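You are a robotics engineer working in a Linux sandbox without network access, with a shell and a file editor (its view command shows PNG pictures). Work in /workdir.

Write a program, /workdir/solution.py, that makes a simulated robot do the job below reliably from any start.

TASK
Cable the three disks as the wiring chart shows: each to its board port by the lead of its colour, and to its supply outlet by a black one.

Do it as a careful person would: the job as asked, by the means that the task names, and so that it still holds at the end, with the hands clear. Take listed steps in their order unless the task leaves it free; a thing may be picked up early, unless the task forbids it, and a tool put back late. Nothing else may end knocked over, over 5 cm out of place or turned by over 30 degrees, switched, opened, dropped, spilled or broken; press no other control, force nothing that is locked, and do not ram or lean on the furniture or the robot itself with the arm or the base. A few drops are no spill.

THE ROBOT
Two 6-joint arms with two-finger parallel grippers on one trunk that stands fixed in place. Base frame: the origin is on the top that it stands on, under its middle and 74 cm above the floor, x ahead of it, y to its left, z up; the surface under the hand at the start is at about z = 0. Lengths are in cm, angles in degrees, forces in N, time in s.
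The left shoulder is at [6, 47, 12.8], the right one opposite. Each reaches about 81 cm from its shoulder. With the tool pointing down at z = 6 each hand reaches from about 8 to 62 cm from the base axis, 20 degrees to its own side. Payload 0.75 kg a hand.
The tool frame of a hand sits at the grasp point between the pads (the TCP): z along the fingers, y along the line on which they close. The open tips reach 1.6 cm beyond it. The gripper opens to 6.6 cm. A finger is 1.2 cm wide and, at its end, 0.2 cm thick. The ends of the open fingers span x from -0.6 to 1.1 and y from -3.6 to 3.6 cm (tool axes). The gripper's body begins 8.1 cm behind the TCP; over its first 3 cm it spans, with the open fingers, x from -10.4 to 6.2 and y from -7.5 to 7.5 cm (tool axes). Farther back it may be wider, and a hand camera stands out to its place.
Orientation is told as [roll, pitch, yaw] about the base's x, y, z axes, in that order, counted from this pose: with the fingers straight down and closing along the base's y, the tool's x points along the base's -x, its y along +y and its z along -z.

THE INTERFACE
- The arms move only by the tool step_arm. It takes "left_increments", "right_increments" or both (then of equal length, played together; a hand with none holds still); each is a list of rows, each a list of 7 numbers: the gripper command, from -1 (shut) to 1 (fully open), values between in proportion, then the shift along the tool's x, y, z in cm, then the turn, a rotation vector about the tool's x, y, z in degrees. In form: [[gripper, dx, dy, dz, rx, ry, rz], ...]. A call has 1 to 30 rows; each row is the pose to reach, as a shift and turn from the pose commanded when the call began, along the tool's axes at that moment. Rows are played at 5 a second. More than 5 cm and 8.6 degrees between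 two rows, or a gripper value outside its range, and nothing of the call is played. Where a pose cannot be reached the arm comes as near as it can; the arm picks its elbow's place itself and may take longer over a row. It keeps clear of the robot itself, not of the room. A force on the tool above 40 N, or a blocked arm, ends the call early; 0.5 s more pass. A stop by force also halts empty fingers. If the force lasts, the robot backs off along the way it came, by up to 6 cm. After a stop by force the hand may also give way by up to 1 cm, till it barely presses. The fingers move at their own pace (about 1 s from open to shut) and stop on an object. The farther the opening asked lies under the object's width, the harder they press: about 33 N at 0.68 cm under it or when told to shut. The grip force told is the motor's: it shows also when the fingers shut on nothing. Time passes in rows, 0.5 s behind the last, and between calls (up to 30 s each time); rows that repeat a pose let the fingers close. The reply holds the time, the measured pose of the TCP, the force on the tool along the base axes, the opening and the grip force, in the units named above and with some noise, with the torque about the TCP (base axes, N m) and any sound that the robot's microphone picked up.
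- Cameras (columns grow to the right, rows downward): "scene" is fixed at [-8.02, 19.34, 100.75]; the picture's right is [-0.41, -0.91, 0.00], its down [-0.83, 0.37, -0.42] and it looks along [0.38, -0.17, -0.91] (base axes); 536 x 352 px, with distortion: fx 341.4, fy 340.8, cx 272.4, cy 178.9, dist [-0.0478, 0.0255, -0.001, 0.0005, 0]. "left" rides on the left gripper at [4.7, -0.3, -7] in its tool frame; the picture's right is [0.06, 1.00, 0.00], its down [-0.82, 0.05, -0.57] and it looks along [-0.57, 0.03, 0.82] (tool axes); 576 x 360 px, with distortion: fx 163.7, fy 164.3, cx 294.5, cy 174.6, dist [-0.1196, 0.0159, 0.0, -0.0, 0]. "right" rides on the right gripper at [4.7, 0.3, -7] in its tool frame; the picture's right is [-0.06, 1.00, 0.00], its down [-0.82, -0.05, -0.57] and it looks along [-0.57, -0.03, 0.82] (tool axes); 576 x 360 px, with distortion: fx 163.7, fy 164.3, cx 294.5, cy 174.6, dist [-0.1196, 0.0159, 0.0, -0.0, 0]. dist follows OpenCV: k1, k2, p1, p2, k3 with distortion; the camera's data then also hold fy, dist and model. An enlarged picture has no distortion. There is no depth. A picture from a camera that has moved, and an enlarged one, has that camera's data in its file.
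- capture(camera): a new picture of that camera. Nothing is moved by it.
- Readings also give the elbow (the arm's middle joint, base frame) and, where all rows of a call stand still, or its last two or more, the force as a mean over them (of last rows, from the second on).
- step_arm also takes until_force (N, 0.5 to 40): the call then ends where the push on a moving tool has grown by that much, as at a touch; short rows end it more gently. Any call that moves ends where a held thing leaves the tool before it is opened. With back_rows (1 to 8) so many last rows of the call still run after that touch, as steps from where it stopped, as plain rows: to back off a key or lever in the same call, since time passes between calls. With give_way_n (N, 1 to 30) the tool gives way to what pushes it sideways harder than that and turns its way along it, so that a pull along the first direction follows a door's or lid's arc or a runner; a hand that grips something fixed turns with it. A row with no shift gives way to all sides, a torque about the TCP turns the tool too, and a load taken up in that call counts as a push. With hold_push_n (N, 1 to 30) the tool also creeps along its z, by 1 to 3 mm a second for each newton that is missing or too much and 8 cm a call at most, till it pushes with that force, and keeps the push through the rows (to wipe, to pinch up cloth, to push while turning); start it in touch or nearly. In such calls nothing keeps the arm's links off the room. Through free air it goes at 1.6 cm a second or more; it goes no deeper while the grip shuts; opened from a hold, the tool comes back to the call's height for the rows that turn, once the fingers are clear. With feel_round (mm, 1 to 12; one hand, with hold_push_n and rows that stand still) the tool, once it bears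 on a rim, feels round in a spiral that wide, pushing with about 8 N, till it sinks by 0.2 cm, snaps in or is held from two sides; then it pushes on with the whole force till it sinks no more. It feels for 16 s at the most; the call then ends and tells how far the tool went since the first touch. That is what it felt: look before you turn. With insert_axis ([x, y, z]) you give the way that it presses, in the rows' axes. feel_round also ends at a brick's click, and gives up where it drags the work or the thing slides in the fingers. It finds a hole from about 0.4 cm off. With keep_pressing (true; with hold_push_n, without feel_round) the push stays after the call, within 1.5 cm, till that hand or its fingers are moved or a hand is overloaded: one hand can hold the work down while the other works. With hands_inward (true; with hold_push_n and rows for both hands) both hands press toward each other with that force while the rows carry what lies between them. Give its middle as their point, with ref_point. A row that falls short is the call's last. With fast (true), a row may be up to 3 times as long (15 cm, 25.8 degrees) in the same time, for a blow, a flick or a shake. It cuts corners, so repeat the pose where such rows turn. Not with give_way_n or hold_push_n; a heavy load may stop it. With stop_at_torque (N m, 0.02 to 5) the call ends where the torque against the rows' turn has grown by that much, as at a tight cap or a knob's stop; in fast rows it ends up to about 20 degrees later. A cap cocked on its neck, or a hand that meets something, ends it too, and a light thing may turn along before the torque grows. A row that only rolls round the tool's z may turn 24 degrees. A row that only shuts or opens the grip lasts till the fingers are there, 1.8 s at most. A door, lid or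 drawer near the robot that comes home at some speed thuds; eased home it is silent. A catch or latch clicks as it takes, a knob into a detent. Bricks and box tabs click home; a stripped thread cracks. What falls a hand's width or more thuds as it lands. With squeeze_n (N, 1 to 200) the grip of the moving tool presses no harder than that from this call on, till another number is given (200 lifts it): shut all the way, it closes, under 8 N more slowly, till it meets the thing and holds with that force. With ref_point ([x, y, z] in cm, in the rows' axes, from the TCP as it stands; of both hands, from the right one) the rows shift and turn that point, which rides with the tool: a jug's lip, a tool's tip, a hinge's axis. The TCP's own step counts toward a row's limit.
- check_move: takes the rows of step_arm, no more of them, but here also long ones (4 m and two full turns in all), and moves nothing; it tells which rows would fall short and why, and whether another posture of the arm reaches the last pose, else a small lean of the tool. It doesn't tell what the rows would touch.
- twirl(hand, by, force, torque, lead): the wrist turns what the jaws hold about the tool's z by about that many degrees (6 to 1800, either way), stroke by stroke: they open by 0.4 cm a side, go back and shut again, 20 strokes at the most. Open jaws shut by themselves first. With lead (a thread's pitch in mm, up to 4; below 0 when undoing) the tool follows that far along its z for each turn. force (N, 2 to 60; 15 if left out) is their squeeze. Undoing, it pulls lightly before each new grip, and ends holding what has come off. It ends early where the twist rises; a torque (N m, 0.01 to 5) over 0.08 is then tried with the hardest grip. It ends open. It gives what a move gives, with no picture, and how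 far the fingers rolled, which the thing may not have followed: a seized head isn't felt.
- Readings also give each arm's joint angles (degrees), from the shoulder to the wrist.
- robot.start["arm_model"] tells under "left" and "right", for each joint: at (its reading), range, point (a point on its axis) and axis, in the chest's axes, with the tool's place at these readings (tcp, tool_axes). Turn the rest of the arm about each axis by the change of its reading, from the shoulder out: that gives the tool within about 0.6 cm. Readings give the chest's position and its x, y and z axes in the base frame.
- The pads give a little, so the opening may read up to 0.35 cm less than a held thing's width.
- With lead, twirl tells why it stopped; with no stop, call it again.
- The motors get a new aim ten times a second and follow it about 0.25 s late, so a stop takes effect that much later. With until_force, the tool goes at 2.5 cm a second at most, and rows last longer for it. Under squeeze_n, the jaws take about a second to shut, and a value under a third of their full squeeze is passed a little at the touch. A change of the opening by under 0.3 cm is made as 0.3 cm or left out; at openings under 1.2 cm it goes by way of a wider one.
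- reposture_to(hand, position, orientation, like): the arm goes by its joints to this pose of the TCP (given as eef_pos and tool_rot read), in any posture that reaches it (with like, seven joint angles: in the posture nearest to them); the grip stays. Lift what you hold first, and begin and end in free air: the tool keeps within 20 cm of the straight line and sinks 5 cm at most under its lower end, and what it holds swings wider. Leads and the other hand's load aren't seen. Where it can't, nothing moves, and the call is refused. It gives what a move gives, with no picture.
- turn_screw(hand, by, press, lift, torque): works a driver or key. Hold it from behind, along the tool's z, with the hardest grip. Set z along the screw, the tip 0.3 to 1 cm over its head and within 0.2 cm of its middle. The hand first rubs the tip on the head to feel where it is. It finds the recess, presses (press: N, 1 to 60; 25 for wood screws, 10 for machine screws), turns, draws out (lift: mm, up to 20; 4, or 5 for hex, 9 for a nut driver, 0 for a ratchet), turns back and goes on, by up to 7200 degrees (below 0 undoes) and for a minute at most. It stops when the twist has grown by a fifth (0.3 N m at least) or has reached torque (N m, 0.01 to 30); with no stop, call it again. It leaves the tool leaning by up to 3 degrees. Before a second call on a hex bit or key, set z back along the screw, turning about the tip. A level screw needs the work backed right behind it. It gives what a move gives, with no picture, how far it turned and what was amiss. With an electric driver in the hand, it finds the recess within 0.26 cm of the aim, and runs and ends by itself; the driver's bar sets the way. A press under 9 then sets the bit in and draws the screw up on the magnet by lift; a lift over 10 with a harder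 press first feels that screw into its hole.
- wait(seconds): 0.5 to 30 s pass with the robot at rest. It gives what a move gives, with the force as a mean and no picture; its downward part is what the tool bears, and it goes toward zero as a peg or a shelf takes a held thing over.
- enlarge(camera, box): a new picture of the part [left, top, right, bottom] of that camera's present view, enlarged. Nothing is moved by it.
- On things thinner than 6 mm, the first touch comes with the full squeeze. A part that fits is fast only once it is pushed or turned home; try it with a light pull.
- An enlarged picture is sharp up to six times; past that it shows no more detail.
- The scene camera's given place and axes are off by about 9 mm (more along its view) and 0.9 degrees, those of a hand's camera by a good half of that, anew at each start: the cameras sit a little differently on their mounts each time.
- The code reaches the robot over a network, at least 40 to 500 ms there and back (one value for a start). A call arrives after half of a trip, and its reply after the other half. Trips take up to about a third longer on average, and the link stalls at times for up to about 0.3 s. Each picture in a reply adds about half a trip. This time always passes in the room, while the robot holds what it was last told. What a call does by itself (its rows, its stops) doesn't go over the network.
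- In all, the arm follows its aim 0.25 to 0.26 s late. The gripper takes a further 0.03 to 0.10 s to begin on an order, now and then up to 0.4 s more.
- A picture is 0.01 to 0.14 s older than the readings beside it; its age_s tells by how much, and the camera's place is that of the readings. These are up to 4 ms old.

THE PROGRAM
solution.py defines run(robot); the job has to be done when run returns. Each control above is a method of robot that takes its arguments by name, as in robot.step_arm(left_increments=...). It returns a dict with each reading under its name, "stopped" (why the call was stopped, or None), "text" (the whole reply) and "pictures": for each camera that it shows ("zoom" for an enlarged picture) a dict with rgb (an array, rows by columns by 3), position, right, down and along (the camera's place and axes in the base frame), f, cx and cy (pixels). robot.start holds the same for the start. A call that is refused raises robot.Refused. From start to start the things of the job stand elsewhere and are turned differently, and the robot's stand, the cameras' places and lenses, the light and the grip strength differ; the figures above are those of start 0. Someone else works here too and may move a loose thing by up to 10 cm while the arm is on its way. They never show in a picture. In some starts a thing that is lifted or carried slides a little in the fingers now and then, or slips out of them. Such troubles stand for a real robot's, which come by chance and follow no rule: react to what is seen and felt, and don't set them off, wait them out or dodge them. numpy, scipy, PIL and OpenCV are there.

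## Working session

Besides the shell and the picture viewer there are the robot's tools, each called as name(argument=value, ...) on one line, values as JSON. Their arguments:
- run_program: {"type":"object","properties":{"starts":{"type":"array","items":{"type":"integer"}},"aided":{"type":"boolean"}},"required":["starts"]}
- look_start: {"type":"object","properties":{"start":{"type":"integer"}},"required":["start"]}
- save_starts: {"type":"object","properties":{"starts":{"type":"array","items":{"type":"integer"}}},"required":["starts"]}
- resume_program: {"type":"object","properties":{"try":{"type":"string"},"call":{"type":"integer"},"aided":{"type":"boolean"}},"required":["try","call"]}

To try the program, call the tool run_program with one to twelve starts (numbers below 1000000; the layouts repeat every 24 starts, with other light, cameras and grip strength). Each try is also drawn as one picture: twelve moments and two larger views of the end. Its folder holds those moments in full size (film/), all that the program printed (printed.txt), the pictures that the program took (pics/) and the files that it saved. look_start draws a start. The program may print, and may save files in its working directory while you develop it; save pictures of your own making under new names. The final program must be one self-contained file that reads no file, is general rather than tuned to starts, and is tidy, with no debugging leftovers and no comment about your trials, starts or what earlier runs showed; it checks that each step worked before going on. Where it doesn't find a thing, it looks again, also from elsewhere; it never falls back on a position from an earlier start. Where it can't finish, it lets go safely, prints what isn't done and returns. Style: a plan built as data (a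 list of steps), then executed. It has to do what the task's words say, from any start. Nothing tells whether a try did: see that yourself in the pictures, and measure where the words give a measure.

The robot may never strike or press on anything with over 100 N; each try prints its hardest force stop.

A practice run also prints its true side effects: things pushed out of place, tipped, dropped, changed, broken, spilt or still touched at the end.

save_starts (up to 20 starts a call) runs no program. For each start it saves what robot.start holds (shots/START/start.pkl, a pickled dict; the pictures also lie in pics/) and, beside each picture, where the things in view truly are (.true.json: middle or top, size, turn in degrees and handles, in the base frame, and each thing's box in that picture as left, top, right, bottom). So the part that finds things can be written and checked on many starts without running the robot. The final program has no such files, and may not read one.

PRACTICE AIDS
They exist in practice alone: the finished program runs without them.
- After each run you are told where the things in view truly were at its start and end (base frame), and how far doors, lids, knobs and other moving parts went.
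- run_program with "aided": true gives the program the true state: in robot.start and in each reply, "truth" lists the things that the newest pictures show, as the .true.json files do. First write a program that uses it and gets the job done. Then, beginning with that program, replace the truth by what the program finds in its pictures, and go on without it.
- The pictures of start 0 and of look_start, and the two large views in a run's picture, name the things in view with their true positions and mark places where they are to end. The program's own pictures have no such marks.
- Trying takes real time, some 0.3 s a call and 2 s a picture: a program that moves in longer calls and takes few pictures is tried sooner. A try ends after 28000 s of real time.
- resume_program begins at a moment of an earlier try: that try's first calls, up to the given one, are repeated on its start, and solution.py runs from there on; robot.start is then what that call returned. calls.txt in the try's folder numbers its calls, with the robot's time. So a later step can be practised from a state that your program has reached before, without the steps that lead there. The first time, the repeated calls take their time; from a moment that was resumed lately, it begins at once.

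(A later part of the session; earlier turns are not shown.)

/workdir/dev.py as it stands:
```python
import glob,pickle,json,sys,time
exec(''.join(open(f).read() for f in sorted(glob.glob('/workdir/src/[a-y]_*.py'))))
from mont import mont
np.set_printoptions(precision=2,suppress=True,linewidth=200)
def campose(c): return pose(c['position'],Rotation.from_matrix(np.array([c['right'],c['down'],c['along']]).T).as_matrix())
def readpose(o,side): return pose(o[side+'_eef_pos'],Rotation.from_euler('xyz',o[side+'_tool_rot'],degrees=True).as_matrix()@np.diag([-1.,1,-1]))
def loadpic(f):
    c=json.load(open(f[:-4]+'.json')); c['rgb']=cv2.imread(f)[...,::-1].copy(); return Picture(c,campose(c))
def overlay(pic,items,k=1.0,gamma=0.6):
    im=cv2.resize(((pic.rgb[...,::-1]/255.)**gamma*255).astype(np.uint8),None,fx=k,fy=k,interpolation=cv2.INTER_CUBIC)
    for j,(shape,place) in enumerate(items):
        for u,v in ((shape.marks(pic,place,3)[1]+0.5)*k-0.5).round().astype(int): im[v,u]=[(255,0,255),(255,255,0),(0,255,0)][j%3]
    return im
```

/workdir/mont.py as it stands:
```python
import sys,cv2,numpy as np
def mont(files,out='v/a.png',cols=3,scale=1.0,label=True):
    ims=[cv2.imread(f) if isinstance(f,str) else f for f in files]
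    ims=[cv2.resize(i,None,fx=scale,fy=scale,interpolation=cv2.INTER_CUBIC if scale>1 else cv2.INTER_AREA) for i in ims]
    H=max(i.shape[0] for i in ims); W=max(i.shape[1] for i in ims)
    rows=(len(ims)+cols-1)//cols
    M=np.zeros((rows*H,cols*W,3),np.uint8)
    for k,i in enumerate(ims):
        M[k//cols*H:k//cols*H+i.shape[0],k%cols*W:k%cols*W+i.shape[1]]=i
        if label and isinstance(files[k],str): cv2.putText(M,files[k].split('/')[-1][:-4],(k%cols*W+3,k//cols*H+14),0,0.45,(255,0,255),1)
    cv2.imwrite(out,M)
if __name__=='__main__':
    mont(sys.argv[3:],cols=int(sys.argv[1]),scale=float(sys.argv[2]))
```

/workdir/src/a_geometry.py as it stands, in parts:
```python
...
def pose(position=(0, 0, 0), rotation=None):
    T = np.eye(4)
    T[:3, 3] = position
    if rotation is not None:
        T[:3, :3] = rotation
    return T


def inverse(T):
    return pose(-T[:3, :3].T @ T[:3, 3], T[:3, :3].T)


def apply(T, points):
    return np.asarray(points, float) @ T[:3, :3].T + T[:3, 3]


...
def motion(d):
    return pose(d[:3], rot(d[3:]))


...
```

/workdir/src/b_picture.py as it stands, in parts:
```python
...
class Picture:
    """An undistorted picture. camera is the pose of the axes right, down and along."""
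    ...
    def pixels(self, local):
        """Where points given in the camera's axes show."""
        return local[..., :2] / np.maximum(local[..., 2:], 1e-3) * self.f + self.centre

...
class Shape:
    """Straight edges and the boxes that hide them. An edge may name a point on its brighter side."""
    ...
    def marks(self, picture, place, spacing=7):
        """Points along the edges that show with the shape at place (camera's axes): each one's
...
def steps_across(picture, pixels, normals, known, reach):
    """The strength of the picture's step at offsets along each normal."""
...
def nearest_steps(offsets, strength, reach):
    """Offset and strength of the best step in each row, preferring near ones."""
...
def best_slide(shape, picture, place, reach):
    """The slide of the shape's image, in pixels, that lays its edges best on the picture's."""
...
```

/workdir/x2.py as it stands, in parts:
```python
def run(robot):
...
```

View /workdir/v/a.png

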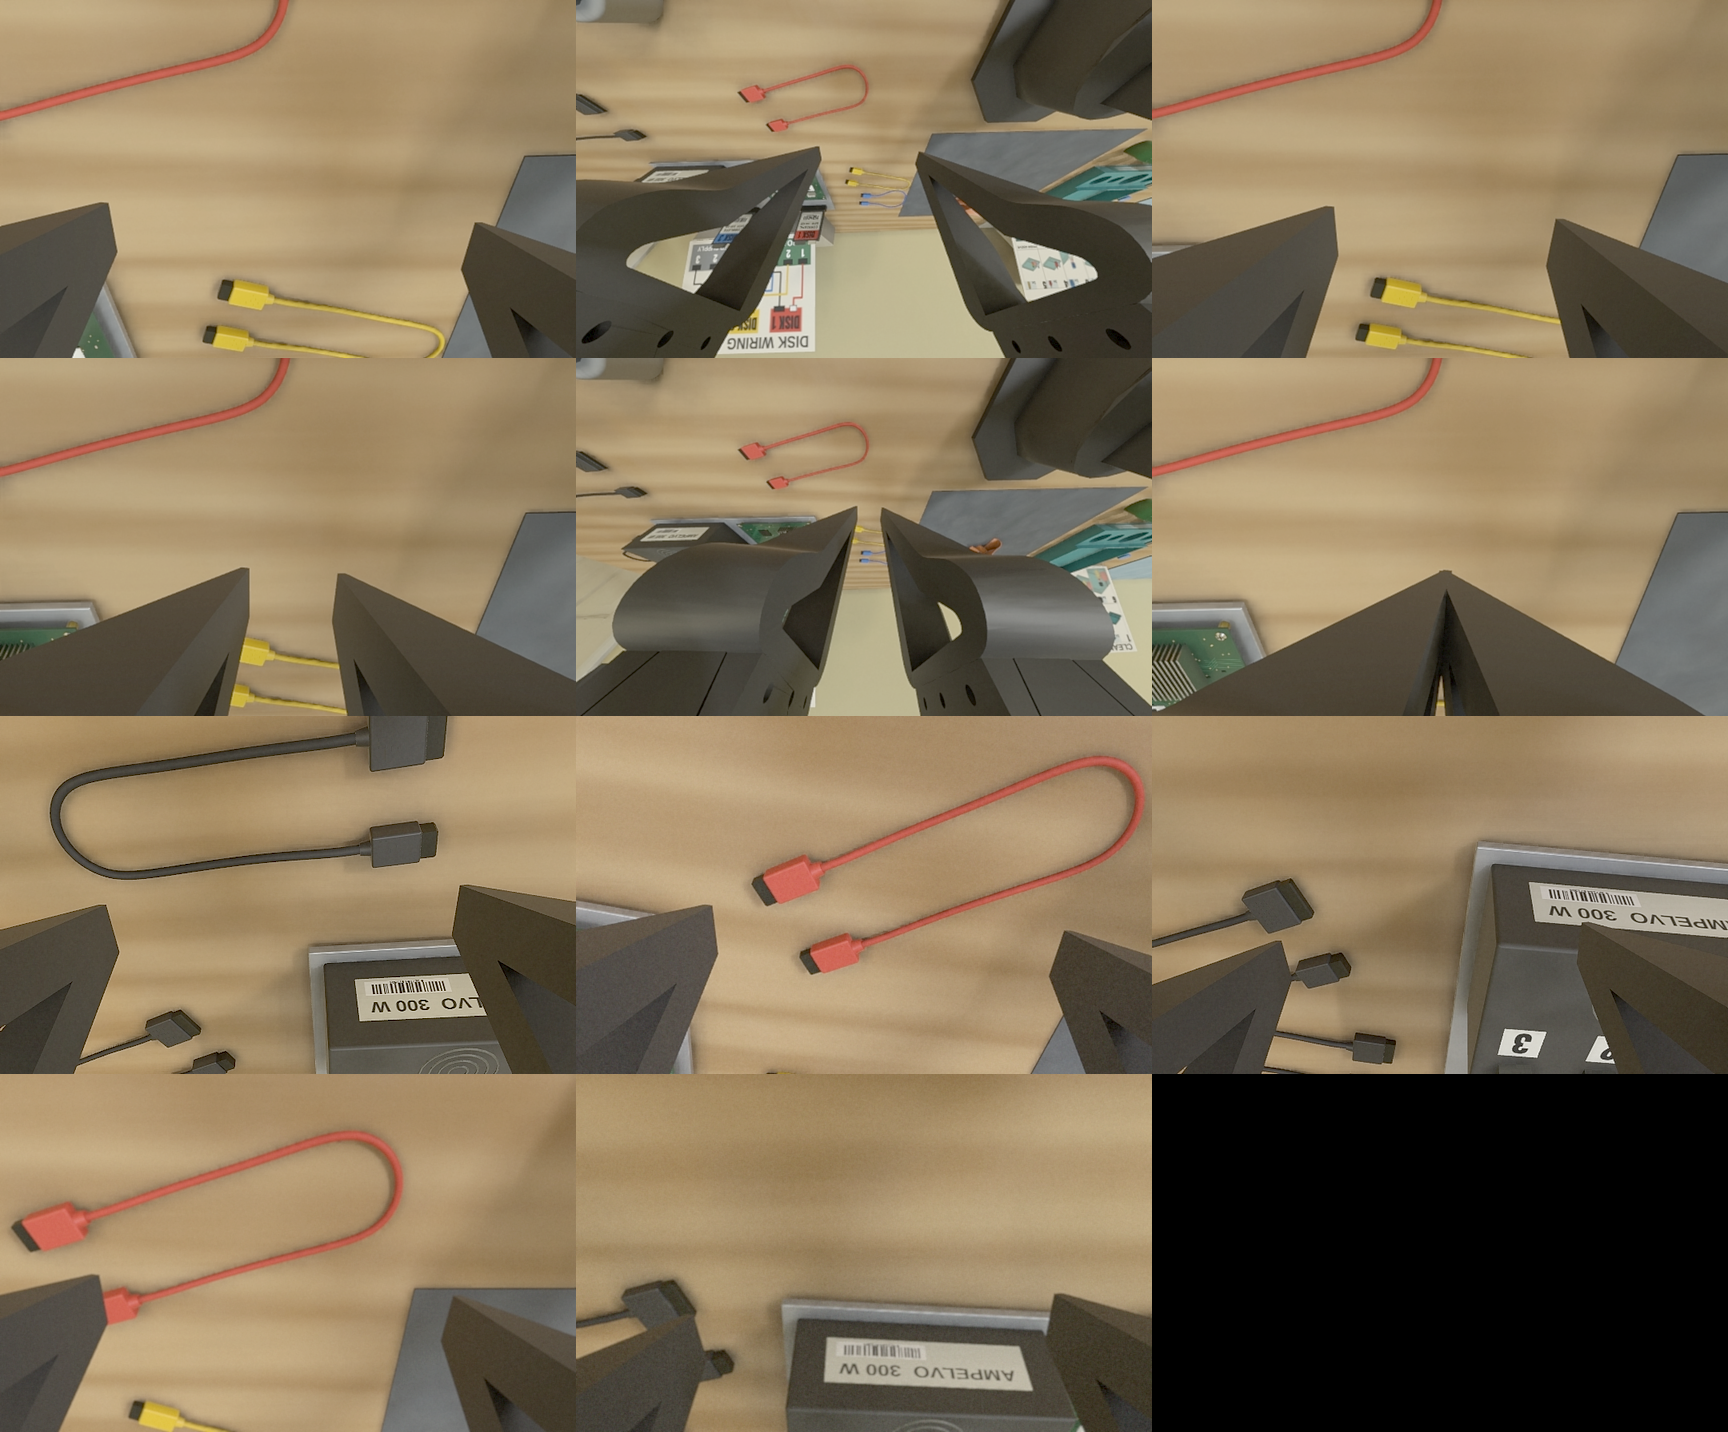

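```bash
cd /workdir && cat geo.py ba2.py traym.py; python3 armfit.py | tail -22
```

```text
from lib0 import *
import json,sys,glob
from scipy.optimize import least_squares
from scipy.ndimage import map_coordinates
def box_edges(b):
    x0,x1,y0,y1,z0,z1=b; E=[]
    for y in (y0,y1):
        for z in (z0,z1): E.append(((x0,y,z),(x1,y,z)))
    for x in (x0,x1):
        for z in (z0,z1): E.append(((x,y0,z),(x,y1,z)))
        for y in (y0,y1): E.append(((x,y,z0),(x,y,z1)))
    return E
def loop(P): return [(P[i],P[(i+1)%len(P)]) for i in range(len(P))]
def rectz(x0,x1,y0,y1,z): return loop([(x0,y0,z),(x0,y1,z),(x1,y1,z),(x1,y0,z)])
def rectx(x,y0,y1,z0,z1): return loop([(x,y0,z0),(x,y1,z0),(x,y1,z1),(x,y0,z1)])
def hidden(C,X,B,eps=0.03):
    B=np.asarray(B,float); lo=B[:,0::2]+eps; hi=B[:,1::2]-eps; d=(X-C)[:,None,:]; d=np.where(np.abs(d)<1e-9,1e-9,d)
    t0=(lo-C)/d; t1=(hi-C)/d; a=np.minimum(t0,t1).max(2); b=np.maximum(t0,t1).min(2)
    return ((a<b)&(a<1)&(b>0)).any(1)
class V:
    def __init__(s,f,grp):
        c=json.load(open(f[:-4]+'.json')); s.im=cv2.imread(f); s.f,s.c=c['f'],np.array([c['cx'],c['cy']]); s.p0=np.array(c['position'])
        s.R0=Rot.from_matrix(np.array([c['right'],c['down'],c['along']]).T).as_matrix(); s.g=grp; s.name=f
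        s.sm=cv2.GaussianBlur(np.sqrt(s.im.astype(np.float32)),(0,0),0.7)
    def pose(s,d): s.p=s.p0+d[:3]; s.R=Rot.from_rotvec(d[3:],degrees=True).as_matrix()@s.R0
    def pr(s,X): q=(X-s.p)@s.R; return q[:,:2]/np.maximum(q[:,2:],1e-3)*s.f+s.c
def search(v,U,N,rng):
    o=np.arange(-rng-1,rng+1.01,0.5); T=np.c_[-N[:,1],N[:,0]]; pf=0
    for k in (-2,0,2):
        Q=(U[:,None]+o[None,:,None]*N[:,None]+k*T[:,None]).astype(np.float32); pf=pf+cv2.remap(v.sm,Q[...,0],Q[...,1],cv2.INTER_LINEAR,borderMode=cv2.BORDER_REPLICATE)/3
    g=np.linalg.norm(pf[:,2:]-pf[:,:-2],axis=2); o=o[1:-1]
    pk=np.zeros_like(g); pk[:,1:-1]=np.where((g[:,1:-1]>=g[:,2:])&(g[:,1:-1]>g[:,:-2]),g[:,1:-1],0)
    i=np.clip((pk*np.exp(-0.5*(o/rng*1.3)**2)).argmax(1),1,len(o)-2); r=np.arange(len(U)); a,b,c=g[r,i-1],g[r,i],g[r,i+1]
    return o[i]+0.25*(a-c)/np.minimum(a-2*b+c,-1e-6),pk[r,i]
def fit(model,P,free,views,D,rngs,prior=0.3,toW=None,extra=None):
    for rng in rngs:
        E,B=model(P); E=np.array(E,float); obs=[]
        for v in views:
            v.pose(D[v.g]); R,t=toW(P); A=E[:,0]@R.T+t; Z=E[:,1]@R.T+t
            n=np.clip(np.linalg.norm(v.pr(A)-v.pr(Z),axis=1)/6,2,30).astype(int); i=np.repeat(np.arange(len(E)),n); s=np.concatenate([(np.arange(k)+1)/(k+1) for k in n])[:,None]
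            X=A[i]*(1-s)+Z[i]*s; U=v.pr(X); T=v.pr(X+0.01*(Z-A)[i])-U; N=np.c_[-T[:,1],T[:,0]]/(np.linalg.norm(T,axis=1)[:,None]+1e-9)
            ok=(U>4).all(1)&(U<np.array(v.im.shape[1::-1])-4).all(1)&((X-v.p)@v.R[:,2]>1)&~hidden(R.T@(v.p-t),(X-t)@R,B)
            q=(U-v.c)/v.f; ok&=~((np.abs(q[:,0])>0.27)&(q[:,1]>-0.3)) if getattr(v,'mask',True) else True
            if ok.sum()<3: continue
            i,s,U,N=i[ok],s[ok],U[ok],N[ok]; d,g=search(v,U,N,rng); ok=g>0.25
            obs.append((v,i[ok],s[ok],(U+d[:,None]*N)[ok],N[ok],np.minimum(g[ok],1.0)))
        gs=sorted(set(v.g for v in views))
        def res(x):
            p=dict(P); p.update(zip(free,x)); E=np.array(model(p)[0],float); R,t=toW(p); E=E@R.T+t; r=[]; dd=dict(zip(gs,x[len(free):].reshape(-1,6)))
            for v,i,s,U,N,w in obs:
                v.pose(dd[v.g]); r.append(((v.pr(E[i,0]*(1-s)+E[i,1]*s)-U)*N).sum(1)*w)
            if extra: r.append(extra(p,dd))
            return np.concatenate(r+[x[len(free):]*prior,(x[:len(free)]-x0[:len(free)])*1.0])
        x0=np.r_[[P[k] for k in free],np.concatenate([D[g] for g in gs])]
        s=least_squares(res,x0,loss='cauchy',f_scale=max(rng/4,0.6),max_nfev=8)
        P.update(zip(free,map(float,s.x))); D.update(zip(gs,s.x[len(free):].reshape(-1,6))); print(rng,len(s.fun),np.median(np.abs(s.fun)).round(2))
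def draw(model,P,v,D,toW,k=1.5):
    E,B=model(P); E=np.array(E,float); R,t=toW(P); v.pose(D[v.g]); s=np.linspace(0,1,60)[None,:,None]
    X=(E[:,:1]*(1-s)+E[:,1:]*s).reshape(-1,3); X=X[~hidden(R.T@(v.p-t),X,B)]@R.T+t; X=X[(X-v.p)@v.R[:,2]>1]
    im=cv2.resize((np.sqrt(v.im/255.)*255).astype(np.uint8),None,fx=k,fy=k,interpolation=cv2.INTER_CUBIC)
    for u,w in ((v.pr(X)+0.5)*k-0.5).round().astype(int):
        if 0<=u<im.shape[1] and 0<=w<im.shape[0]: im[w,u]=(255,0,255)
    return im
from traym import *
import traym, dev
from mont import mont
P,D0=pickle.load(open('ba1.pkl','rb')); k=10.5/10.36
for n in P:
    if n not in('tx','ty','tyaw'): P[n]*=k
for n in 'bz bsz pz psz dl0 dl1 dsz tz hz dlb dz fz'.split(): P[n]-=0.6
P.update(tx0=-11.2,hy0=9.1,psa=0.6,psb=0.9,dW=3.5,dz=P['dsz']-0.75,dp=10.5,bp=4.5,pp=4.5,tx=0,ty=0,tyaw=0,psz=P['pz']+0.8,z0=0.0)
def model2(p):
    E,B=model(p); E=[tuple((x,y,p['z0'] if z==0 else z) for x,y,z in e) for e in E]
    for k in (1,0,-1):
        y=p['ps2']+k*4.5; E+=rectz(p['psx']-p['pia'],p['psx']+p['pia'],y-p['pib'],y+p['pib'],p['psz']-0.1)
    return E,B
P.update(pia=0.42,pib=0.68)
al=pickle.load(open('cal_all.pkl','rb')); views=[];D={}
for s in (0,2):
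    fs=sorted(glob.glob(f'runs/012_start{s}/pics/*zoom.png')); o=sorted(range(44),key=lambda i:np.linalg.norm(al[s][i]['rel'][:3,3]))
    for i in [i for i in o if al[s][i]['share']>0.72][:8]:
        v=V(fs[i],len(views)); C=dev.inverse(al[s][i]['rel']); v.p0,v.R0=C[:3,3]-[0,0,0.52],C[:3,:3]; D[v.g]=np.zeros(6); views.append(v)
free=[k for k in P if k not in ('tx','ty','tyaw','dp','bz','bp','pp')]
fit(model2,P,free,views,D,[4,3,2,2],toW=toW,prior=0.1)
print({k:round(v,3) for k,v in P.items()})
pickle.dump((P,D),open('ba2.pkl','wb'))
mont([draw(model2,P,views[i],D,toW) for i in (0,2,8,10)],cols=2)
from geo import *
def model(p):
    B=[(p['tx0'],p['tx1'],p['ty0'],p['ty1'],0,p['tz']),(p['bx0'],p['bx1'],p['by0'],p['by1'],p['bz']-0.16,p['bz']),(p['px0'],p['px1'],p['py0'],p['py1'],p['tz'],p['pz']),(p['hx0'],p['hx1'],p['hy0'],p['hy1'],p['bz'],p['hz'])]; E=[]
    for k in (1,0,-1):
        y=p['bs2']+k*p['bp']; E+=rectz(p['bl0'],p['bl1'],y-p['blw'],y+p['blw'],p['bz']); B.append((-p['bsa'],p['bsa'],y-p['bsb'],y+p['bsb'],p['bz'],p['bsz']))
        y=p['ps2']+k*p['pp']; E+=rectz(p['pl0'],p['pl1'],y-p['plw'],y+p['plw'],p['pz']); B.append((p['psx']-p['psa'],p['psx']+p['psa'],y-p['psb'],y+p['psb'],p['pz'],p['psz']))
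        y=k*p['dp']; E+=rectx(p['dx'],y-p['dlw'],y+p['dlw'],p['dl0'],p['dl1']); E.append(((p['dx'],y-p['dlw'],p['dlb']),(p['dx'],y+p['dlw'],p['dlb'])))
        B.append((p['dx'],2*p['dsx']-p['dx'],y-p['dW'],y+p['dW'],p['tz'],p['dz'])); B.append((p['dsx']-p['fa'],p['dsx']+p['fa'],y-p['fb'],y+p['fb'],p['tz'],p['fz']))
        B.append((p['dsx']-p['bsa'],p['dsx']+p['bsa'],y+p['dd']-p['bsb'],y+p['dd']+p['bsb'],p['dz'],p['dsz']))
        B.append((p['dsx']-p['bsa'],p['dsx']+p['bsa'],y+p['dw']-p['wsb'],y+p['dw']+p['wsb'],p['dz'],p['dsz']))
    for b in B: E+=box_edges(b)
    return E,B
def toW(p): return Rz(math.radians(p['tyaw'])),np.array([p['tx'],p['ty'],0])
[[-0.   -0.   -0.15  0.21 -0.02  0.16]
 [ 0.    0.    0.    0.    0.    0.  ]
 [ 0.    0.    0.    0.    0.    0.  ]]
1 1 1 rms [0.16 0.11 0.07 0.14 0.24 0.16]
[[-0.   -0.01 -0.32  0.11  0.13  0.32]
 [ 0.    0.08  1.13  0.   -0.09 -0.01]
 [-0.04 -0.   -0.02 -0.03 -0.03  0.01]]
[[ 0.07 -1.    0.36 -0.45]
 [-2.29 -6.48 -4.56 -0.22]
 [-6.22 -1.92 -6.54 -0.27]]
[[ 0.73 -0.08 -0.33 -2.26  1.95 -1.74  0.   -0.1   0.82  0.07 -0.17  0.01]
 [ 1.56  0.27  0.01 -3.14  0.38  2.89  0.08  0.48  0.42  0.13  0.03  0.23]
 [-0.69  0.01 -0.18  2.32  0.54 -3.32  0.27  0.22  0.18  0.03 -0.31  0.01]
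 [ 0.79 -0.33  0.85 -0.61 -1.81 -1.6  -0.17 -0.24  0.1  -0.25  0.29  0.1 ]
 [ 0.38  0.05 -0.47  1.39 -1.04  1.63 -0.47  0.27  0.33  0.19  0.27  0.11]
 [-0.08 -0.18  0.62 -1.64  0.47 -1.13  0.03  0.33 -1.62  0.35  0.3   0.12]]
0 lag [-0.02  0.   -0.08] 0.33 g range 0.0 0.0
1 lag [ 0.84 -0.16  0.76] 0.3 g range -0.08 7.37
2 lag [ 0.46 -0.47  1.44] 0.42 g range 3.19 3.84
3 lag [0.07 1.32 0.24] 0.29 g range -0.37 0.34
4 lag [ 0.22  0.56 -0.17] 0.3 g range -0.03 0.47
5 lag [ 0.15  4.92 -0.2 ] 0.43 g range -0.03 0.04
```

```bash
cd /workdir && cat > ff.py <<'EOF'
from dev import *
M={(0,'left'):[0,-0.1,0.82],(0,'right'):[.08,.48,.42],(7,'left'):[.27,.22,.18],(7,'right'):[-.17,-.24,.1],(2,'left'):[-.47,.27,.33],(2,'right'):[.03,.33,-1.62]}
views=[]
for s in (0,2,7):
    for side,w,box,o,c in pickle.load(open(f'runs/015_start{s}/fing.pkl','rb')):
        pic=Picture(c,inverse(readpose(o,side))@campose(c)); views.append((s,side,o[side+'_gripper_width'],pic,box[0]>0))
        if w==6.6 and box[0]>0: print(side,pic.camera[:3,3],pic.camera[:3,:3].T.ravel())
def shape(p,w):
    S=Shape()
    for k in (1,-1):
        h=w/2+p['a']; A=(p['xa'],k*(h+p['ta']),1.6); B=(p['xb'],k*h,1.6+p['zb'])
        S.add([(A,B)],(0,0,5)); S.add([(A,(p['xa']+3*p['s1'],k*(h+p['ta']+3*p['s2']),-1.4))],(3,0,5)); S.add([(B,(p['xb']-4*p['s3'],k*(h+4*p['s4']),-2.4))],(-2,0,0))
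    S.boxes=[(50,51,50,51,50,51)]
    return S
P=dict(a=0.05,xa=0.6,xb=-0.6,ta=0.0,zb=0.0,s1=0.375,s2=0.27,s3=0.375,s4=0.1)
D={k:np.zeros(6) for k in M}
for s,side,w,pic,z in views:
    if z and w>6.5:
        S=shape(P,w); best=max(((best_slide(S,pic,inverse(pic.camera@pose((0,0,d))),64),d) for d in np.arange(-2,2.1,0.25)),key=lambda t:t[0][1])
        (sl,sc),d=best; D[s,side][:3]=[*(-sl*(9.7-d)/pic.f),d]; print(s,side,D[s,side][:3],sc,M[s,side])
free=['a','ta','s1','s2','s3','s4','xb']; keys=list(D)
for reach in (14,10,6,4,3,2,2):
    obs=[]
    for s,side,w,pic,z in views:
        if w<1: continue
        S=shape(P,w); pl=inverse(pic.camera@motion(D[s,side])); pts,px,nm,kn,ix=S.marks(pic,pl,4)
        off,st=nearest_steps(*steps_across(pic,px,nm,kn,reach),reach); E=np.array(S.edges); t=np.linalg.norm(pts-E[ix,0],axis=1)/np.linalg.norm(E[ix,1]-E[ix,0],axis=1)
        obs.append((s,side,w,pic,ix,t[:,None],px+off[:,None]*nm,nm,np.clip(st-0.5,0,1)))
    def res(x):
        p=dict(P); p.update(zip(free,x)); p['xa']=-p['xb']; d=dict(zip(keys,x[len(free):].reshape(-1,6))); r=[]
        for s,side,w,pic,ix,t,seen,nm,wt in obs:
            E=np.array(shape(p,w).edges); X=E[ix,0]*(1-t)+E[ix,1]*t
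            r.append(((pic.pixels(apply(inverse(pic.camera@motion(d[s,side])),X))-seen)*nm).sum(1)*wt)
        return np.concatenate(r+[(x[len(free):].reshape(-1,6)/[1,1,1,.4*DEG,.4*DEG,.4*DEG]).ravel()*0.5])
    x0=np.r_[[P[k] for k in free],np.concatenate([D[k] for k in keys])]
    r=least_squares(res,x0,loss='cauchy',f_scale=max(0.6,reach/4),max_nfev=10); P.update(zip(free,r.x)); P['xa']=-P['xb']; D=dict(zip(keys,r.x[len(free):].reshape(-1,6))); print(reach,np.median(np.abs(r.fun)))
print({k:round(float(v),3) for k,v in P.items()})
for k in keys: print(k,D[k]/[1,1,1,DEG,DEG,DEG],M[k])
mont([overlay(pic,[(shape(P,w),inverse(pic.camera@motion(D[s,side])))]) for s,side,w,pic,z in views if (s==0 and side=='left') or (z and w>6.5)],cols=3)
EOF
python3 ff.py
```

```text
Traceback (most recent call last):
  File "/workdir/ff.py", line 6, in <module>
    pic=Picture(c,inverse(readpose(o,side))@campose(c)); views.append((s,side,o[side+'_gripper_width'],pic,box[0]>0))
                          ~~~~~~~~^^^^^^^^
  File "/workdir/dev.py", line 6, in readpose
    def readpose(o,side): return pose(o[side+'_eef_pos'],Rotation.from_euler('xyz',o[side+'_tool_rot'],degrees=True).as_matrix()@np.diag([-1.,1,-1]))
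                                      ~^^^^^^^^^^^^^^^^^
KeyError: 'left_eef_pos'
```

```bash
cd /workdir && python3 - <<'EOF'
from dev import *
d=pickle.load(open('runs/015_start0/fing.pkl','rb')); print(d[0][3])
np.set_printoptions(precision=4)
for side in ('left','right'):
    Ms=[]
    for s in range(24):
        o=pickle.load(open(f'shots/{s}/start.pkl','rb')); Ms.append(inverse(readpose(o,side))@campose(o['pictures'][side]))
    print(np.mean(Ms,0),np.std(Ms,0).max())
print({k:v for k,v in o.items() if k not in('pictures','truth','text')})
print({k:v for k,v in o['pictures']['left'].items() if k!='rgb'})
EOF
```

```text
{'stopped': None, 'text': '2.94 times; it has an f, cx and cy of its own', '2.94 times; it has an f, cx and cy of its own': ''}
[[ 0.0602 -0.8169 -0.5736  4.8166]
 [ 0.9982  0.0492  0.0346 -0.2853]
 [-0.0001 -0.5746  0.8184 -6.9131]
 [ 0.      0.      0.      1.    ]] 0.01760177057166429
[[-0.0596 -0.8168 -0.5738  4.696 ]
 [ 0.9982 -0.0488 -0.0343  0.384 ]
 [ 0.     -0.5748  0.8183 -6.9557]
 [ 0.      0.      0.      1.    ]] 0.1347294807666368
{'stopped': None, 't': 0.0, 'left_eef_pos': [27.88, 21.96, 31.91], 'left_tool_rot': [0.4, 0.3, 0.0], 'left_contact_force': [-1.1, 0.1, -0.4], 'left_torque': [-0.01, -0.01, 0.0], 'left_gripper_width': 6.61, 'left_grasp_force': 0.0, 'left_joint angles': [48.9, -2.3, 0.0, 75.1, 0.0, 107.7, 48.8], 'left_elbow': [9.11, 43.4, 43.01], 'right_eef_pos': [35.08, -5.34, 23.36], 'right_tool_rot': [-0.7, 0.4, -0.1], 'right_contact_force': [-1.8, -3.1, -2.0], 'right_torque': [0.04, -0.03, 0.02], 'right_gripper_width': 6.61, 'right_grasp_force': 0.1, 'right_joint angles': [55.1, 37.4, 0.0, 32.5, 0.0, 111.0, 55.1], 'right_elbow': [19.09, -28.2, 33.0], 'chest position': [-0.01, -0.01, 12.78], 'chest axes': [[1.0, -0.0004, 0.0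], [0.0004, 1.0, 0.0], [0.0, 0.0, 1.0]], 'arm_model': {'left': {'at': [48.86, -2.29, 0.0, 75.06, 0.01, 107.73, 48.82], 'range': [[-175.0, 175.0], [-104.0, 70.0], [0.0, 0.0], [2.0, 178.0], [-175.0, 175.0], [-105.0, 126.0], [-175.0, 175.0]], 'point': [[6.0, 47.0, -4.8], [6.0, 47.0, 0.0], [6.0, 47.0, 0.0], [9.13, 43.42, 30.22], [21.69, 29.04, 36.14], [27.98, 21.84, 39.1], [27.91, 21.91, 28.63]], 'axis': [[0.0, 0.0, -1.0], [0.7531, 0.6579, 0.0], [0.0, 0.0, 0.0], [0.7531, 0.6579, 0.0], [-0.6283, 0.7193, -0.2962], [0.7532, 0.6578, -0.0002], [0.0059, -0.0064, 1.0]], 'slides': [False, False, False, False, False, False, False], 'tcp': [27.87, 21.97, 19.13], 'tool_axes': [[-1.0, 0.0, 0.0051], [0.0, 1.0, 0.0064], [-0.0051, 0.0064, -1.0]]}, 'right': {'at': [55.12, 37.38, 0.0, 32.48, -0.02, 110.98, 55.1], 'range': [[-175.0, 175.0], [-104.0, 70.0], [0.0, 0.0], [2.0, 178.0], [-175.0, 175.0], [-105.0, 126.0], [-175.0, 175.0]], 'point': [[6.0, -47.0, -4.8], [6.0, -47.0, 0.0], [6.0, -47.0, 0.0], [19.12, -28.18, 20.23], [29.86, -12.77, 27.11], [35.23, -5.07, 30.56], [35.15, -5.2, 20.08]], 'axis': [[0.0, 0.0, 1.0], [-0.8203, 0.5719, 0.0], [0.0, 0.0, 0.0], [-0.8203, 0.5719, 0.0], [0.5369, 0.7702, 0.3443], [-0.8202, 0.572, -0.0004], [-0.0081, -0.0122, -0.9999]], 'slides': [False, False, False, False, False, False, False], 'tcp': [35.08, -5.32, 10.58], 'tool_axes': [[-1.0, 0.0006, 0.0073], [0.0005, 0.9999, -0.0122], [-0.0073, -0.0122, -0.9999]]}}}
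{'position': array([23.09, 21.65, 38.87]), 'right': array([-0.0606,  0.9981,  0.0048]), 'down': array([0.8193, 0.047 , 0.5714]), 'along': array([ 0.5701,  0.0386, -0.8206]), 'f': 163.7, 'cx': 294.5, 'cy': 174.6, 'fy': 164.3, 'dist': array([-0.1196,  0.0159,  0.    , -0.    ,  0.    ]), 'model': 'radial', 'age_s': 0.024}
```

```bash
cd /workdir && python3 - <<'EOF'
from dev import *
for s in list(range(24))+[24,48,1000,5016]:
    o=pickle.load(open(f'shots/{s}/start.pkl','rb')); print(s,*[(inverse(readpose(o,side))@campose(o['pictures'][side]))[:3,3] for side in ('left','right')],o['left_gripper_width'],o['right_gripper_width'],o['left_eef_pos'],o['right_eef_pos'],o['arm_model']['left']['point'][1],o['pictures']['right']['f'])
EOF
grep -n "text\|position" runs/015_start0/calls.txt | head -5; head -c 1200 runs/015_start0/calls.txt
```

```text
0 [ 4.82 -0.27 -6.9 ] [ 4.71  0.42 -7.  ] 6.6 6.6 [30.47, 18.22, 27.15] [32.68, -13.57, 23.46] [6.0, 47.0, 0.0] 163.7
1 [ 4.82 -0.32 -6.92] [ 4.71  0.38 -6.98] 6.6 6.6 [32.38, 14.5, 23.52] [32.95, -13.07, 23.5] [6.0, 47.0, 0.0] 163.7
2 [ 4.82 -0.28 -6.9 ] [ 4.63  0.39 -6.86] 6.6 6.6 [34.04, 10.0, 23.41] [31.48, -16.19, 23.5] [6.0, 47.0, 0.0] 163.7
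3 [ 4.83 -0.26 -6.91] [ 4.7   0.38 -6.98] 6.59 6.59 [27.17, 10.35, 28.18] [31.91, -15.4, 28.51] [6.0, 47.0, 0.0] 163.7
4 [ 4.79 -0.29 -6.92] [ 4.62  0.36 -6.9 ] 6.61 6.61 [28.99, 20.39, 28.16] [34.23, -8.99, 23.51] [6.0, 47.0, 0.0] 163.7
5 [ 4.81 -0.29 -6.9 ] [ 4.71  0.35 -7.  ] 6.59 6.59 [31.41, 16.4, 23.5] [27.67, -8.96, 28.24] [6.0, 47.0, 0.0] 163.7
6 [ 4.83 -0.26 -6.91] [ 4.85  0.4  -6.9 ] 6.59 6.59 [33.89, 24.57, 23.59] [34.22, -9.18, 23.37] [6.0, 47.0, 0.0] 163.7
7 [ 4.81 -0.31 -6.89] [ 4.73  0.4  -7.  ] 6.6 6.6 [34.97, 6.01, 23.34] [31.15, -16.86, 23.59] [6.0, 47.0, 0.0] 163.7
8 [ 4.82 -0.31 -6.92] [ 4.72  0.39 -7.01] 6.59 6.59 [32.79, 13.49, 23.45] [32.88, -13.28, 23.48] [6.0, 47.0, 0.0] 163.7
9 [ 4.83 -0.28 -6.92] [ 4.72  0.4  -6.99] 6.59 6.59 [35.53, 29.7, 23.61] [34.54, -7.88, 23.41] [6.0, 47.0, 0.0] 163.7
10 [ 4.82 -0.29 -6.92] [ 4.71  0.38 -6.99] 6.6 6.6 [33.28, 12.32, 26.19] [26.92, -10.79, 28.78] [6.0, 47.0, 0.0] 163.7
11 [ 4.82 -0.27 -6.93] [ 4.72  0.36 -6.98] 6.6 6.6 [28.54, 21.09, 31.11] [33.48, -11.64, 23.39] [6.0, 47.0, 0.0] 163.7
12 [ 4.81 -0.3  -6.92] [ 4.71  0.39 -6.97] 6.6 6.6 [31.99, 15.31, 27.0] [32.51, -14.16, 23.51] [6.0, 47.0, 0.0] 163.7
13 [ 4.81 -0.32 -6.89] [ 4.68  0.41 -7.01] 6.6 6.6 [32.47, 14.2, 23.51] [31.84, -15.55, 23.53] [6.0, 47.0, 0.0] 163.7
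14 [ 4.81 -0.28 -6.91] [ 4.72  0.4  -6.98] 6.59 6.59 [32.68, 26.12, 26.33] [28.92, -2.35, 23.33] [6.0, 47.0, 0.0] 163.7
15 [ 4.82 -0.26 -6.92] [ 4.71  0.35 -6.99] 6.59 6.59 [31.97, 26.96, 29.55] [34.59, -7.76, 23.43] [6.0, 47.0, 0.0] 163.7
16 [ 4.81 -0.29 -6.88] [ 4.7   0.41 -7.03] 6.59 6.59 [39.64, 46.97, 29.46] [29.65, -38.75, 29.93] [6.0, 47.0, 0.0] 163.7
17 [ 4.83 -0.28 -6.95] [ 4.74  0.37 -6.98] 6.61 6.61 [33.27, 12.22, 25.7] [31.6, -16.05, 26.39] [6.0, 47.0, 0.0] 163.7
18 [ 4.81 -0.29 -6.91] [ 4.71  0.38 -7.03] 6.6 6.6 [31.77, 15.76, 23.52] [32.83, -13.21, 23.4] [6.0, 47.0, 0.0] 163.7
19 [ 4.83 -0.28 -6.93] [ 4.72  0.39 -6.96] 6.6 6.6 [30.56, 18.01, 27.42] [32.1, -15.01, 28.59] [6.0, 47.0, 0.0] 163.7
20 [ 4.82 -0.32 -6.9 ] [ 4.28  0.37 -6.34] 6.6 6.6 [30.13, 18.79, 26.7] [34.65, -7.76, 25.45] [6.0, 47.0, 0.0] 163.7
21 [ 4.82 -0.28 -6.92] [ 4.74  0.38 -6.98] 6.6 6.6 [33.09, 12.71, 25.78] [32.16, -15.01, 26.63] [6.0, 47.0, 0.0] 163.7
22 [ 4.81 -0.28 -6.9 ] [ 4.73  0.39 -7.  ] 6.6 6.6 [32.0, 15.17, 23.48] [32.45, -14.35, 23.52] [6.0, 47.0, 0.0] 163.7
23 [ 4.83 -0.26 -6.94] [ 4.74  0.39 -7.03] 6.61 6.61 [27.88, 21.96, 31.91] [35.08, -5.34, 23.36] [6.0, 47.0, 0.0] 163.7
24 [ 4.81 -0.28 -6.87] [ 4.68  0.35 -6.99] 6.6 6.6 [30.88, 17.46, 23.52] [34.47, -8.12, 23.35] [6.0, 47.0, 0.0] 163.7
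48 [ 4.83 -0.27 -6.91] [ 4.7   0.39 -6.99] 6.61 6.61 [30.67, 17.82, 26.35] [33.2, -12.28, 25.94] [6.0, 47.0, 0.0] 163.7
1000 [ 4.79 -0.29 -6.91] [ 4.7   0.42 -6.98] 6.6 6.6 [30.0, 46.99, 31.81] [33.83, -44.42, 32.2] [6.0, 47.0, 0.0] 163.7
5016 [ 4.81 -0.26 -6.92] [ 4.73  0.38 -6.96] 6.61 6.61 [31.63, 16.01, 27.81] [33.51, -11.34, 23.46] [6.0, 47.0, 0.0] 163.7
1 1.8 s reposture_to
2 3.8 s step_arm
3 4.1 s enlarge
4 4.5 s enlarge
5 7.0 s step_arm
6 7.3 s enlarge
7 9.6 s step_arm
8 9.9 s enlarge
9 10.3 s enlarge
10 12.6 s step_arm
11 12.8 s enlarge
12 15.4 s step_arm
13 17.4 s reposture_to
14 19.4 s step_arm
15 19.6 s enlarge
16 20.1 s enlarge
17 22.6 s step_arm
18 22.9 s enlarge
19 25.5 s step_arm
20 25.8 s enlarge
21 26.2 s enlarge
22 28.6 s step_arm
23 28.9 s enlarge
24 31.4 s step_arm
```

```bash
cd /workdir && python3 - <<'EOF'
from dev import *
al=pickle.load(open('cal_all.pkl','rb'))
for s in al:
    for side in ('left','right'):
        X=np.array([(inverse(readpose(e['o'],side))@e['pic'])[:3,3] for e in al[s] if e['side']==side]); print(s,side,X.mean(0),X.std(0))
EOF
python3 - <<'EOF'
import re
s=open('/workdir/ff.py').read()
s=s.replace("pic=Picture(c,inverse(readpose(o,side))@campose(c)); views.append((s,side,o[side+'_gripper_width'],pic,box[0]>0))","o=pickle.load(open(f'shots/{s}/start.pkl','rb')); pic=Picture(c,inverse(readpose(o,side))@campose(o['pictures'][side])); views.append((s,side,w,pic,box[0]>0))")
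open('/workdir/ff.py','w').write(s)
EOF
cd /workdir && python3 ff.py
```

```text
0 left [ 4.81 -0.28 -6.91] [0.02 0.01 0.01]
0 right [ 4.71  0.39 -7.  ] [0.02 0.02 0.02]
7 left [ 4.82 -0.28 -6.91] [0.02 0.01 0.01]
7 right [ 4.71  0.39 -6.99] [0.02 0.02 0.02]
2 left [ 4.81 -0.29 -6.91] [0.01 0.02 0.02]
2 right [ 4.64  0.38 -6.89] [0.01 0.02 0.02]
left [ 4.82 -0.27 -6.9 ] [ 0.06  1.   -0.   -0.82  0.05 -0.57 -0.57  0.03  0.82]
right [ 4.71  0.42 -7.  ] [-0.06  1.   -0.   -0.82 -0.05 -0.57 -0.57 -0.03  0.82]
left [ 4.82 -0.28 -6.9 ] [ 0.06  1.    0.   -0.82  0.05 -0.57 -0.57  0.03  0.82]
right [ 4.63  0.39 -6.86] [-0.06  1.    0.   -0.82 -0.05 -0.57 -0.57 -0.04  0.82]
left [ 4.81 -0.31 -6.89] [ 0.06  1.   -0.   -0.82  0.05 -0.58 -0.57  0.03  0.82]
right [ 4.73  0.4  -7.  ] [-0.06  1.   -0.   -0.82 -0.05 -0.58 -0.57 -0.04  0.82]
0 left [-0.07  0.15  0.75] 1.572842260529355 [0, -0.1, 0.82]
0 right [-0.    0.76  0.5 ] 1.8122864949153021 [0.08, 0.48, 0.42]
2 left [-0.38  0.38  0.5 ] 1.5420270757635564 [-0.47, 0.27, 0.33]
2 right [ 0.09  0.36 -1.25] 1.5496000132980876 [0.03, 0.33, -1.62]
7 left [ 0.8   0.62 -1.  ] 1.365938327781703 [0.27, 0.22, 0.18]
7 right [-0.29 -0.51  1.  ] 1.1165925171692725 [-0.17, -0.24, 0.1]
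14 0.561981722304279
10 0.24065240820710443
6 0.16980307718445725
4 0.11945935927234974
3 0.12964850580924742
2 0.11944750824354942
2 0.12132905665120242
{'a': -0.01, 'xa': 0.519, 'xb': -0.519, 'ta': 0.01, 'zb': 0.0, 's1': 0.165, 's2': 0.523, 's3': 0.37, 's4': 0.102}
(0, 'left') [-0.01  0.38  0.81  0.41 -0.38  0.11] [0, -0.1, 0.82]
(0, 'right') [-0.03  1.01  0.54  0.93  0.28 -0.24] [0.08, 0.48, 0.42]
(7, 'left') [ 0.35  0.45  0.51  0.37 -0.45 -0.2 ] [0.27, 0.22, 0.18]
(7, 'right') [-0.3  -0.12  0.72 -0.06  0.42  0.14] [-0.17, -0.24, 0.1]
(2, 'left') [-0.55  0.7   0.51  0.67  0.77 -0.61] [-0.47, 0.27, 0.33]
(2, 'right') [ 0.14  0.68 -1.21  0.98 -0.03  0.33] [0.03, 0.33, -1.62]
```

View /workdir/v/a.png

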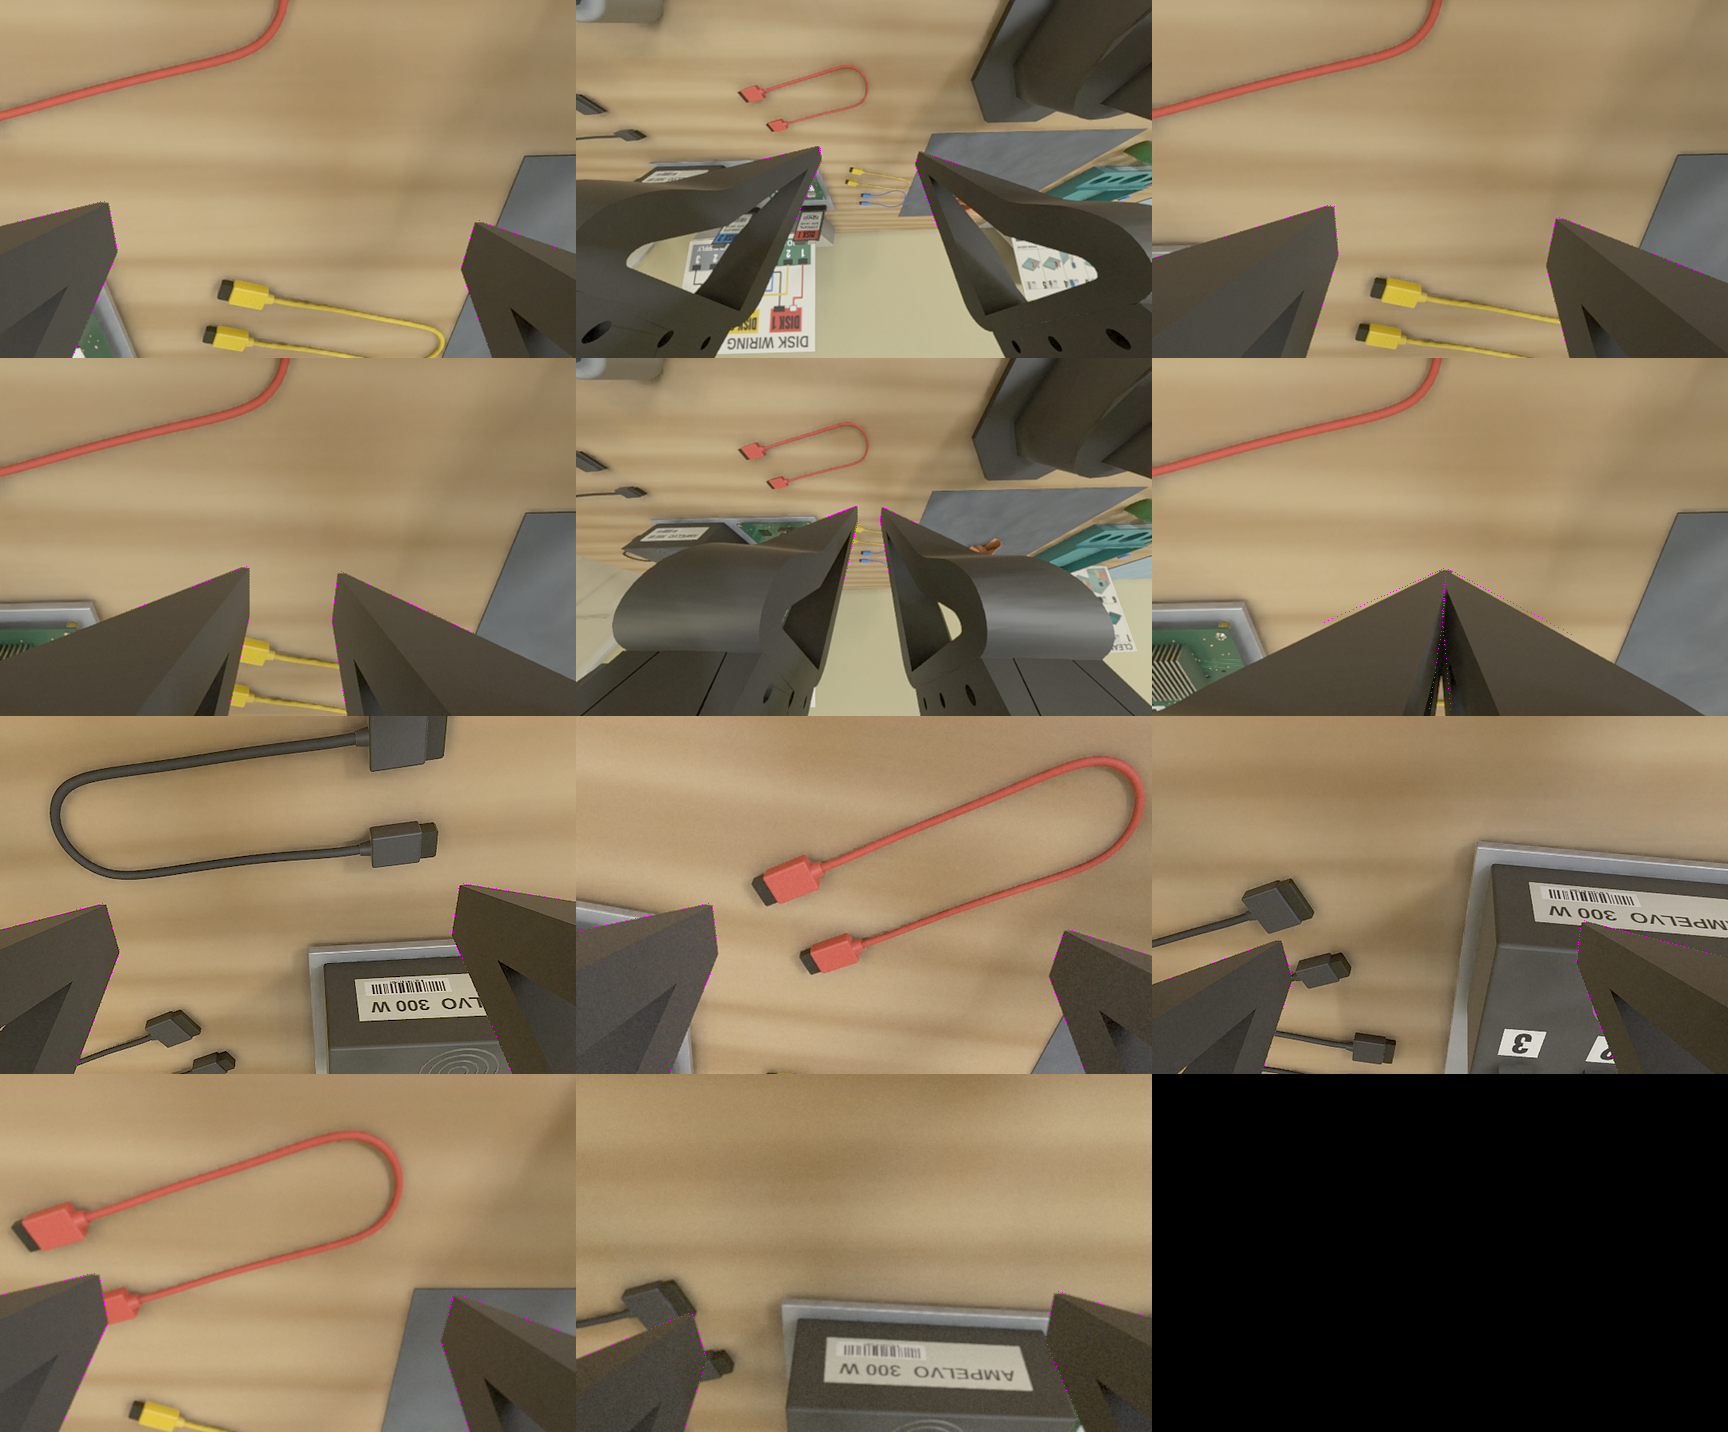

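```bash
cd /workdir
python3 - <<'EOF'
import pickle
P,D=pickle.load(open('/workdir/ba2.pkl','rb')); print({k:round(v,3) for k,v in P.items()})
EOF
python3 mont.py 6 0.55 $(for i in $(seq 0 23); do echo shots/$i/pics/000_scene.png; done)
```

```text
{'tx': 0, 'ty': 0, 'tyaw': 0, 'bx0': -10.382, 'bx1': 3.579, 'by0': 0.72, 'by1': 15.701, 'bz': 1.589, 'bl0': -3.513, 'bl1': -1.273, 'blw': 1.121, 'bs2': 8.2, 'bp': 4.5, 'bsz': 2.45, 'px0': -10.352, 'px1': -0.444, 'py0': -15.666, 'py1': -2.234, 'pz': 6.902, 'pl0': -5.413, 'pl1': -3.373, 'plw': 1.013, 'ps2': -9.013, 'pp': 4.5, 'psz': 7.761, 'psx': -2.047, 'dx': 8.417, 'dp': 10.5, 'dlw': 3.018, 'dl0': 2.94, 'dl1': 10.513, 'dsx': 8.89, 'dsz': 11.789, 'dd': 1.794, 'dw': -1.398, 'tx0': -11.057, 'tx1': 11.829, 'ty0': -16.46, 'ty1': 16.486, 'tz': 0.655, 'hx0': -9.392, 'hx1': -5.805, 'hy0': 9.065, 'hy1': 12.994, 'hz': 3.042, 'bsa': 0.431, 'bsb': 0.902, 'psa': 0.538, 'psb': 0.827, 'wsb': 1.333, 'dlb': 8.248, 'dW': 3.496, 'dz': 10.952, 'fa': 0.761, 'fb': 3.795, 'fz': 2.518, 'z0': 0.36, 'pia': 0.42, 'pib': 0.68}
```

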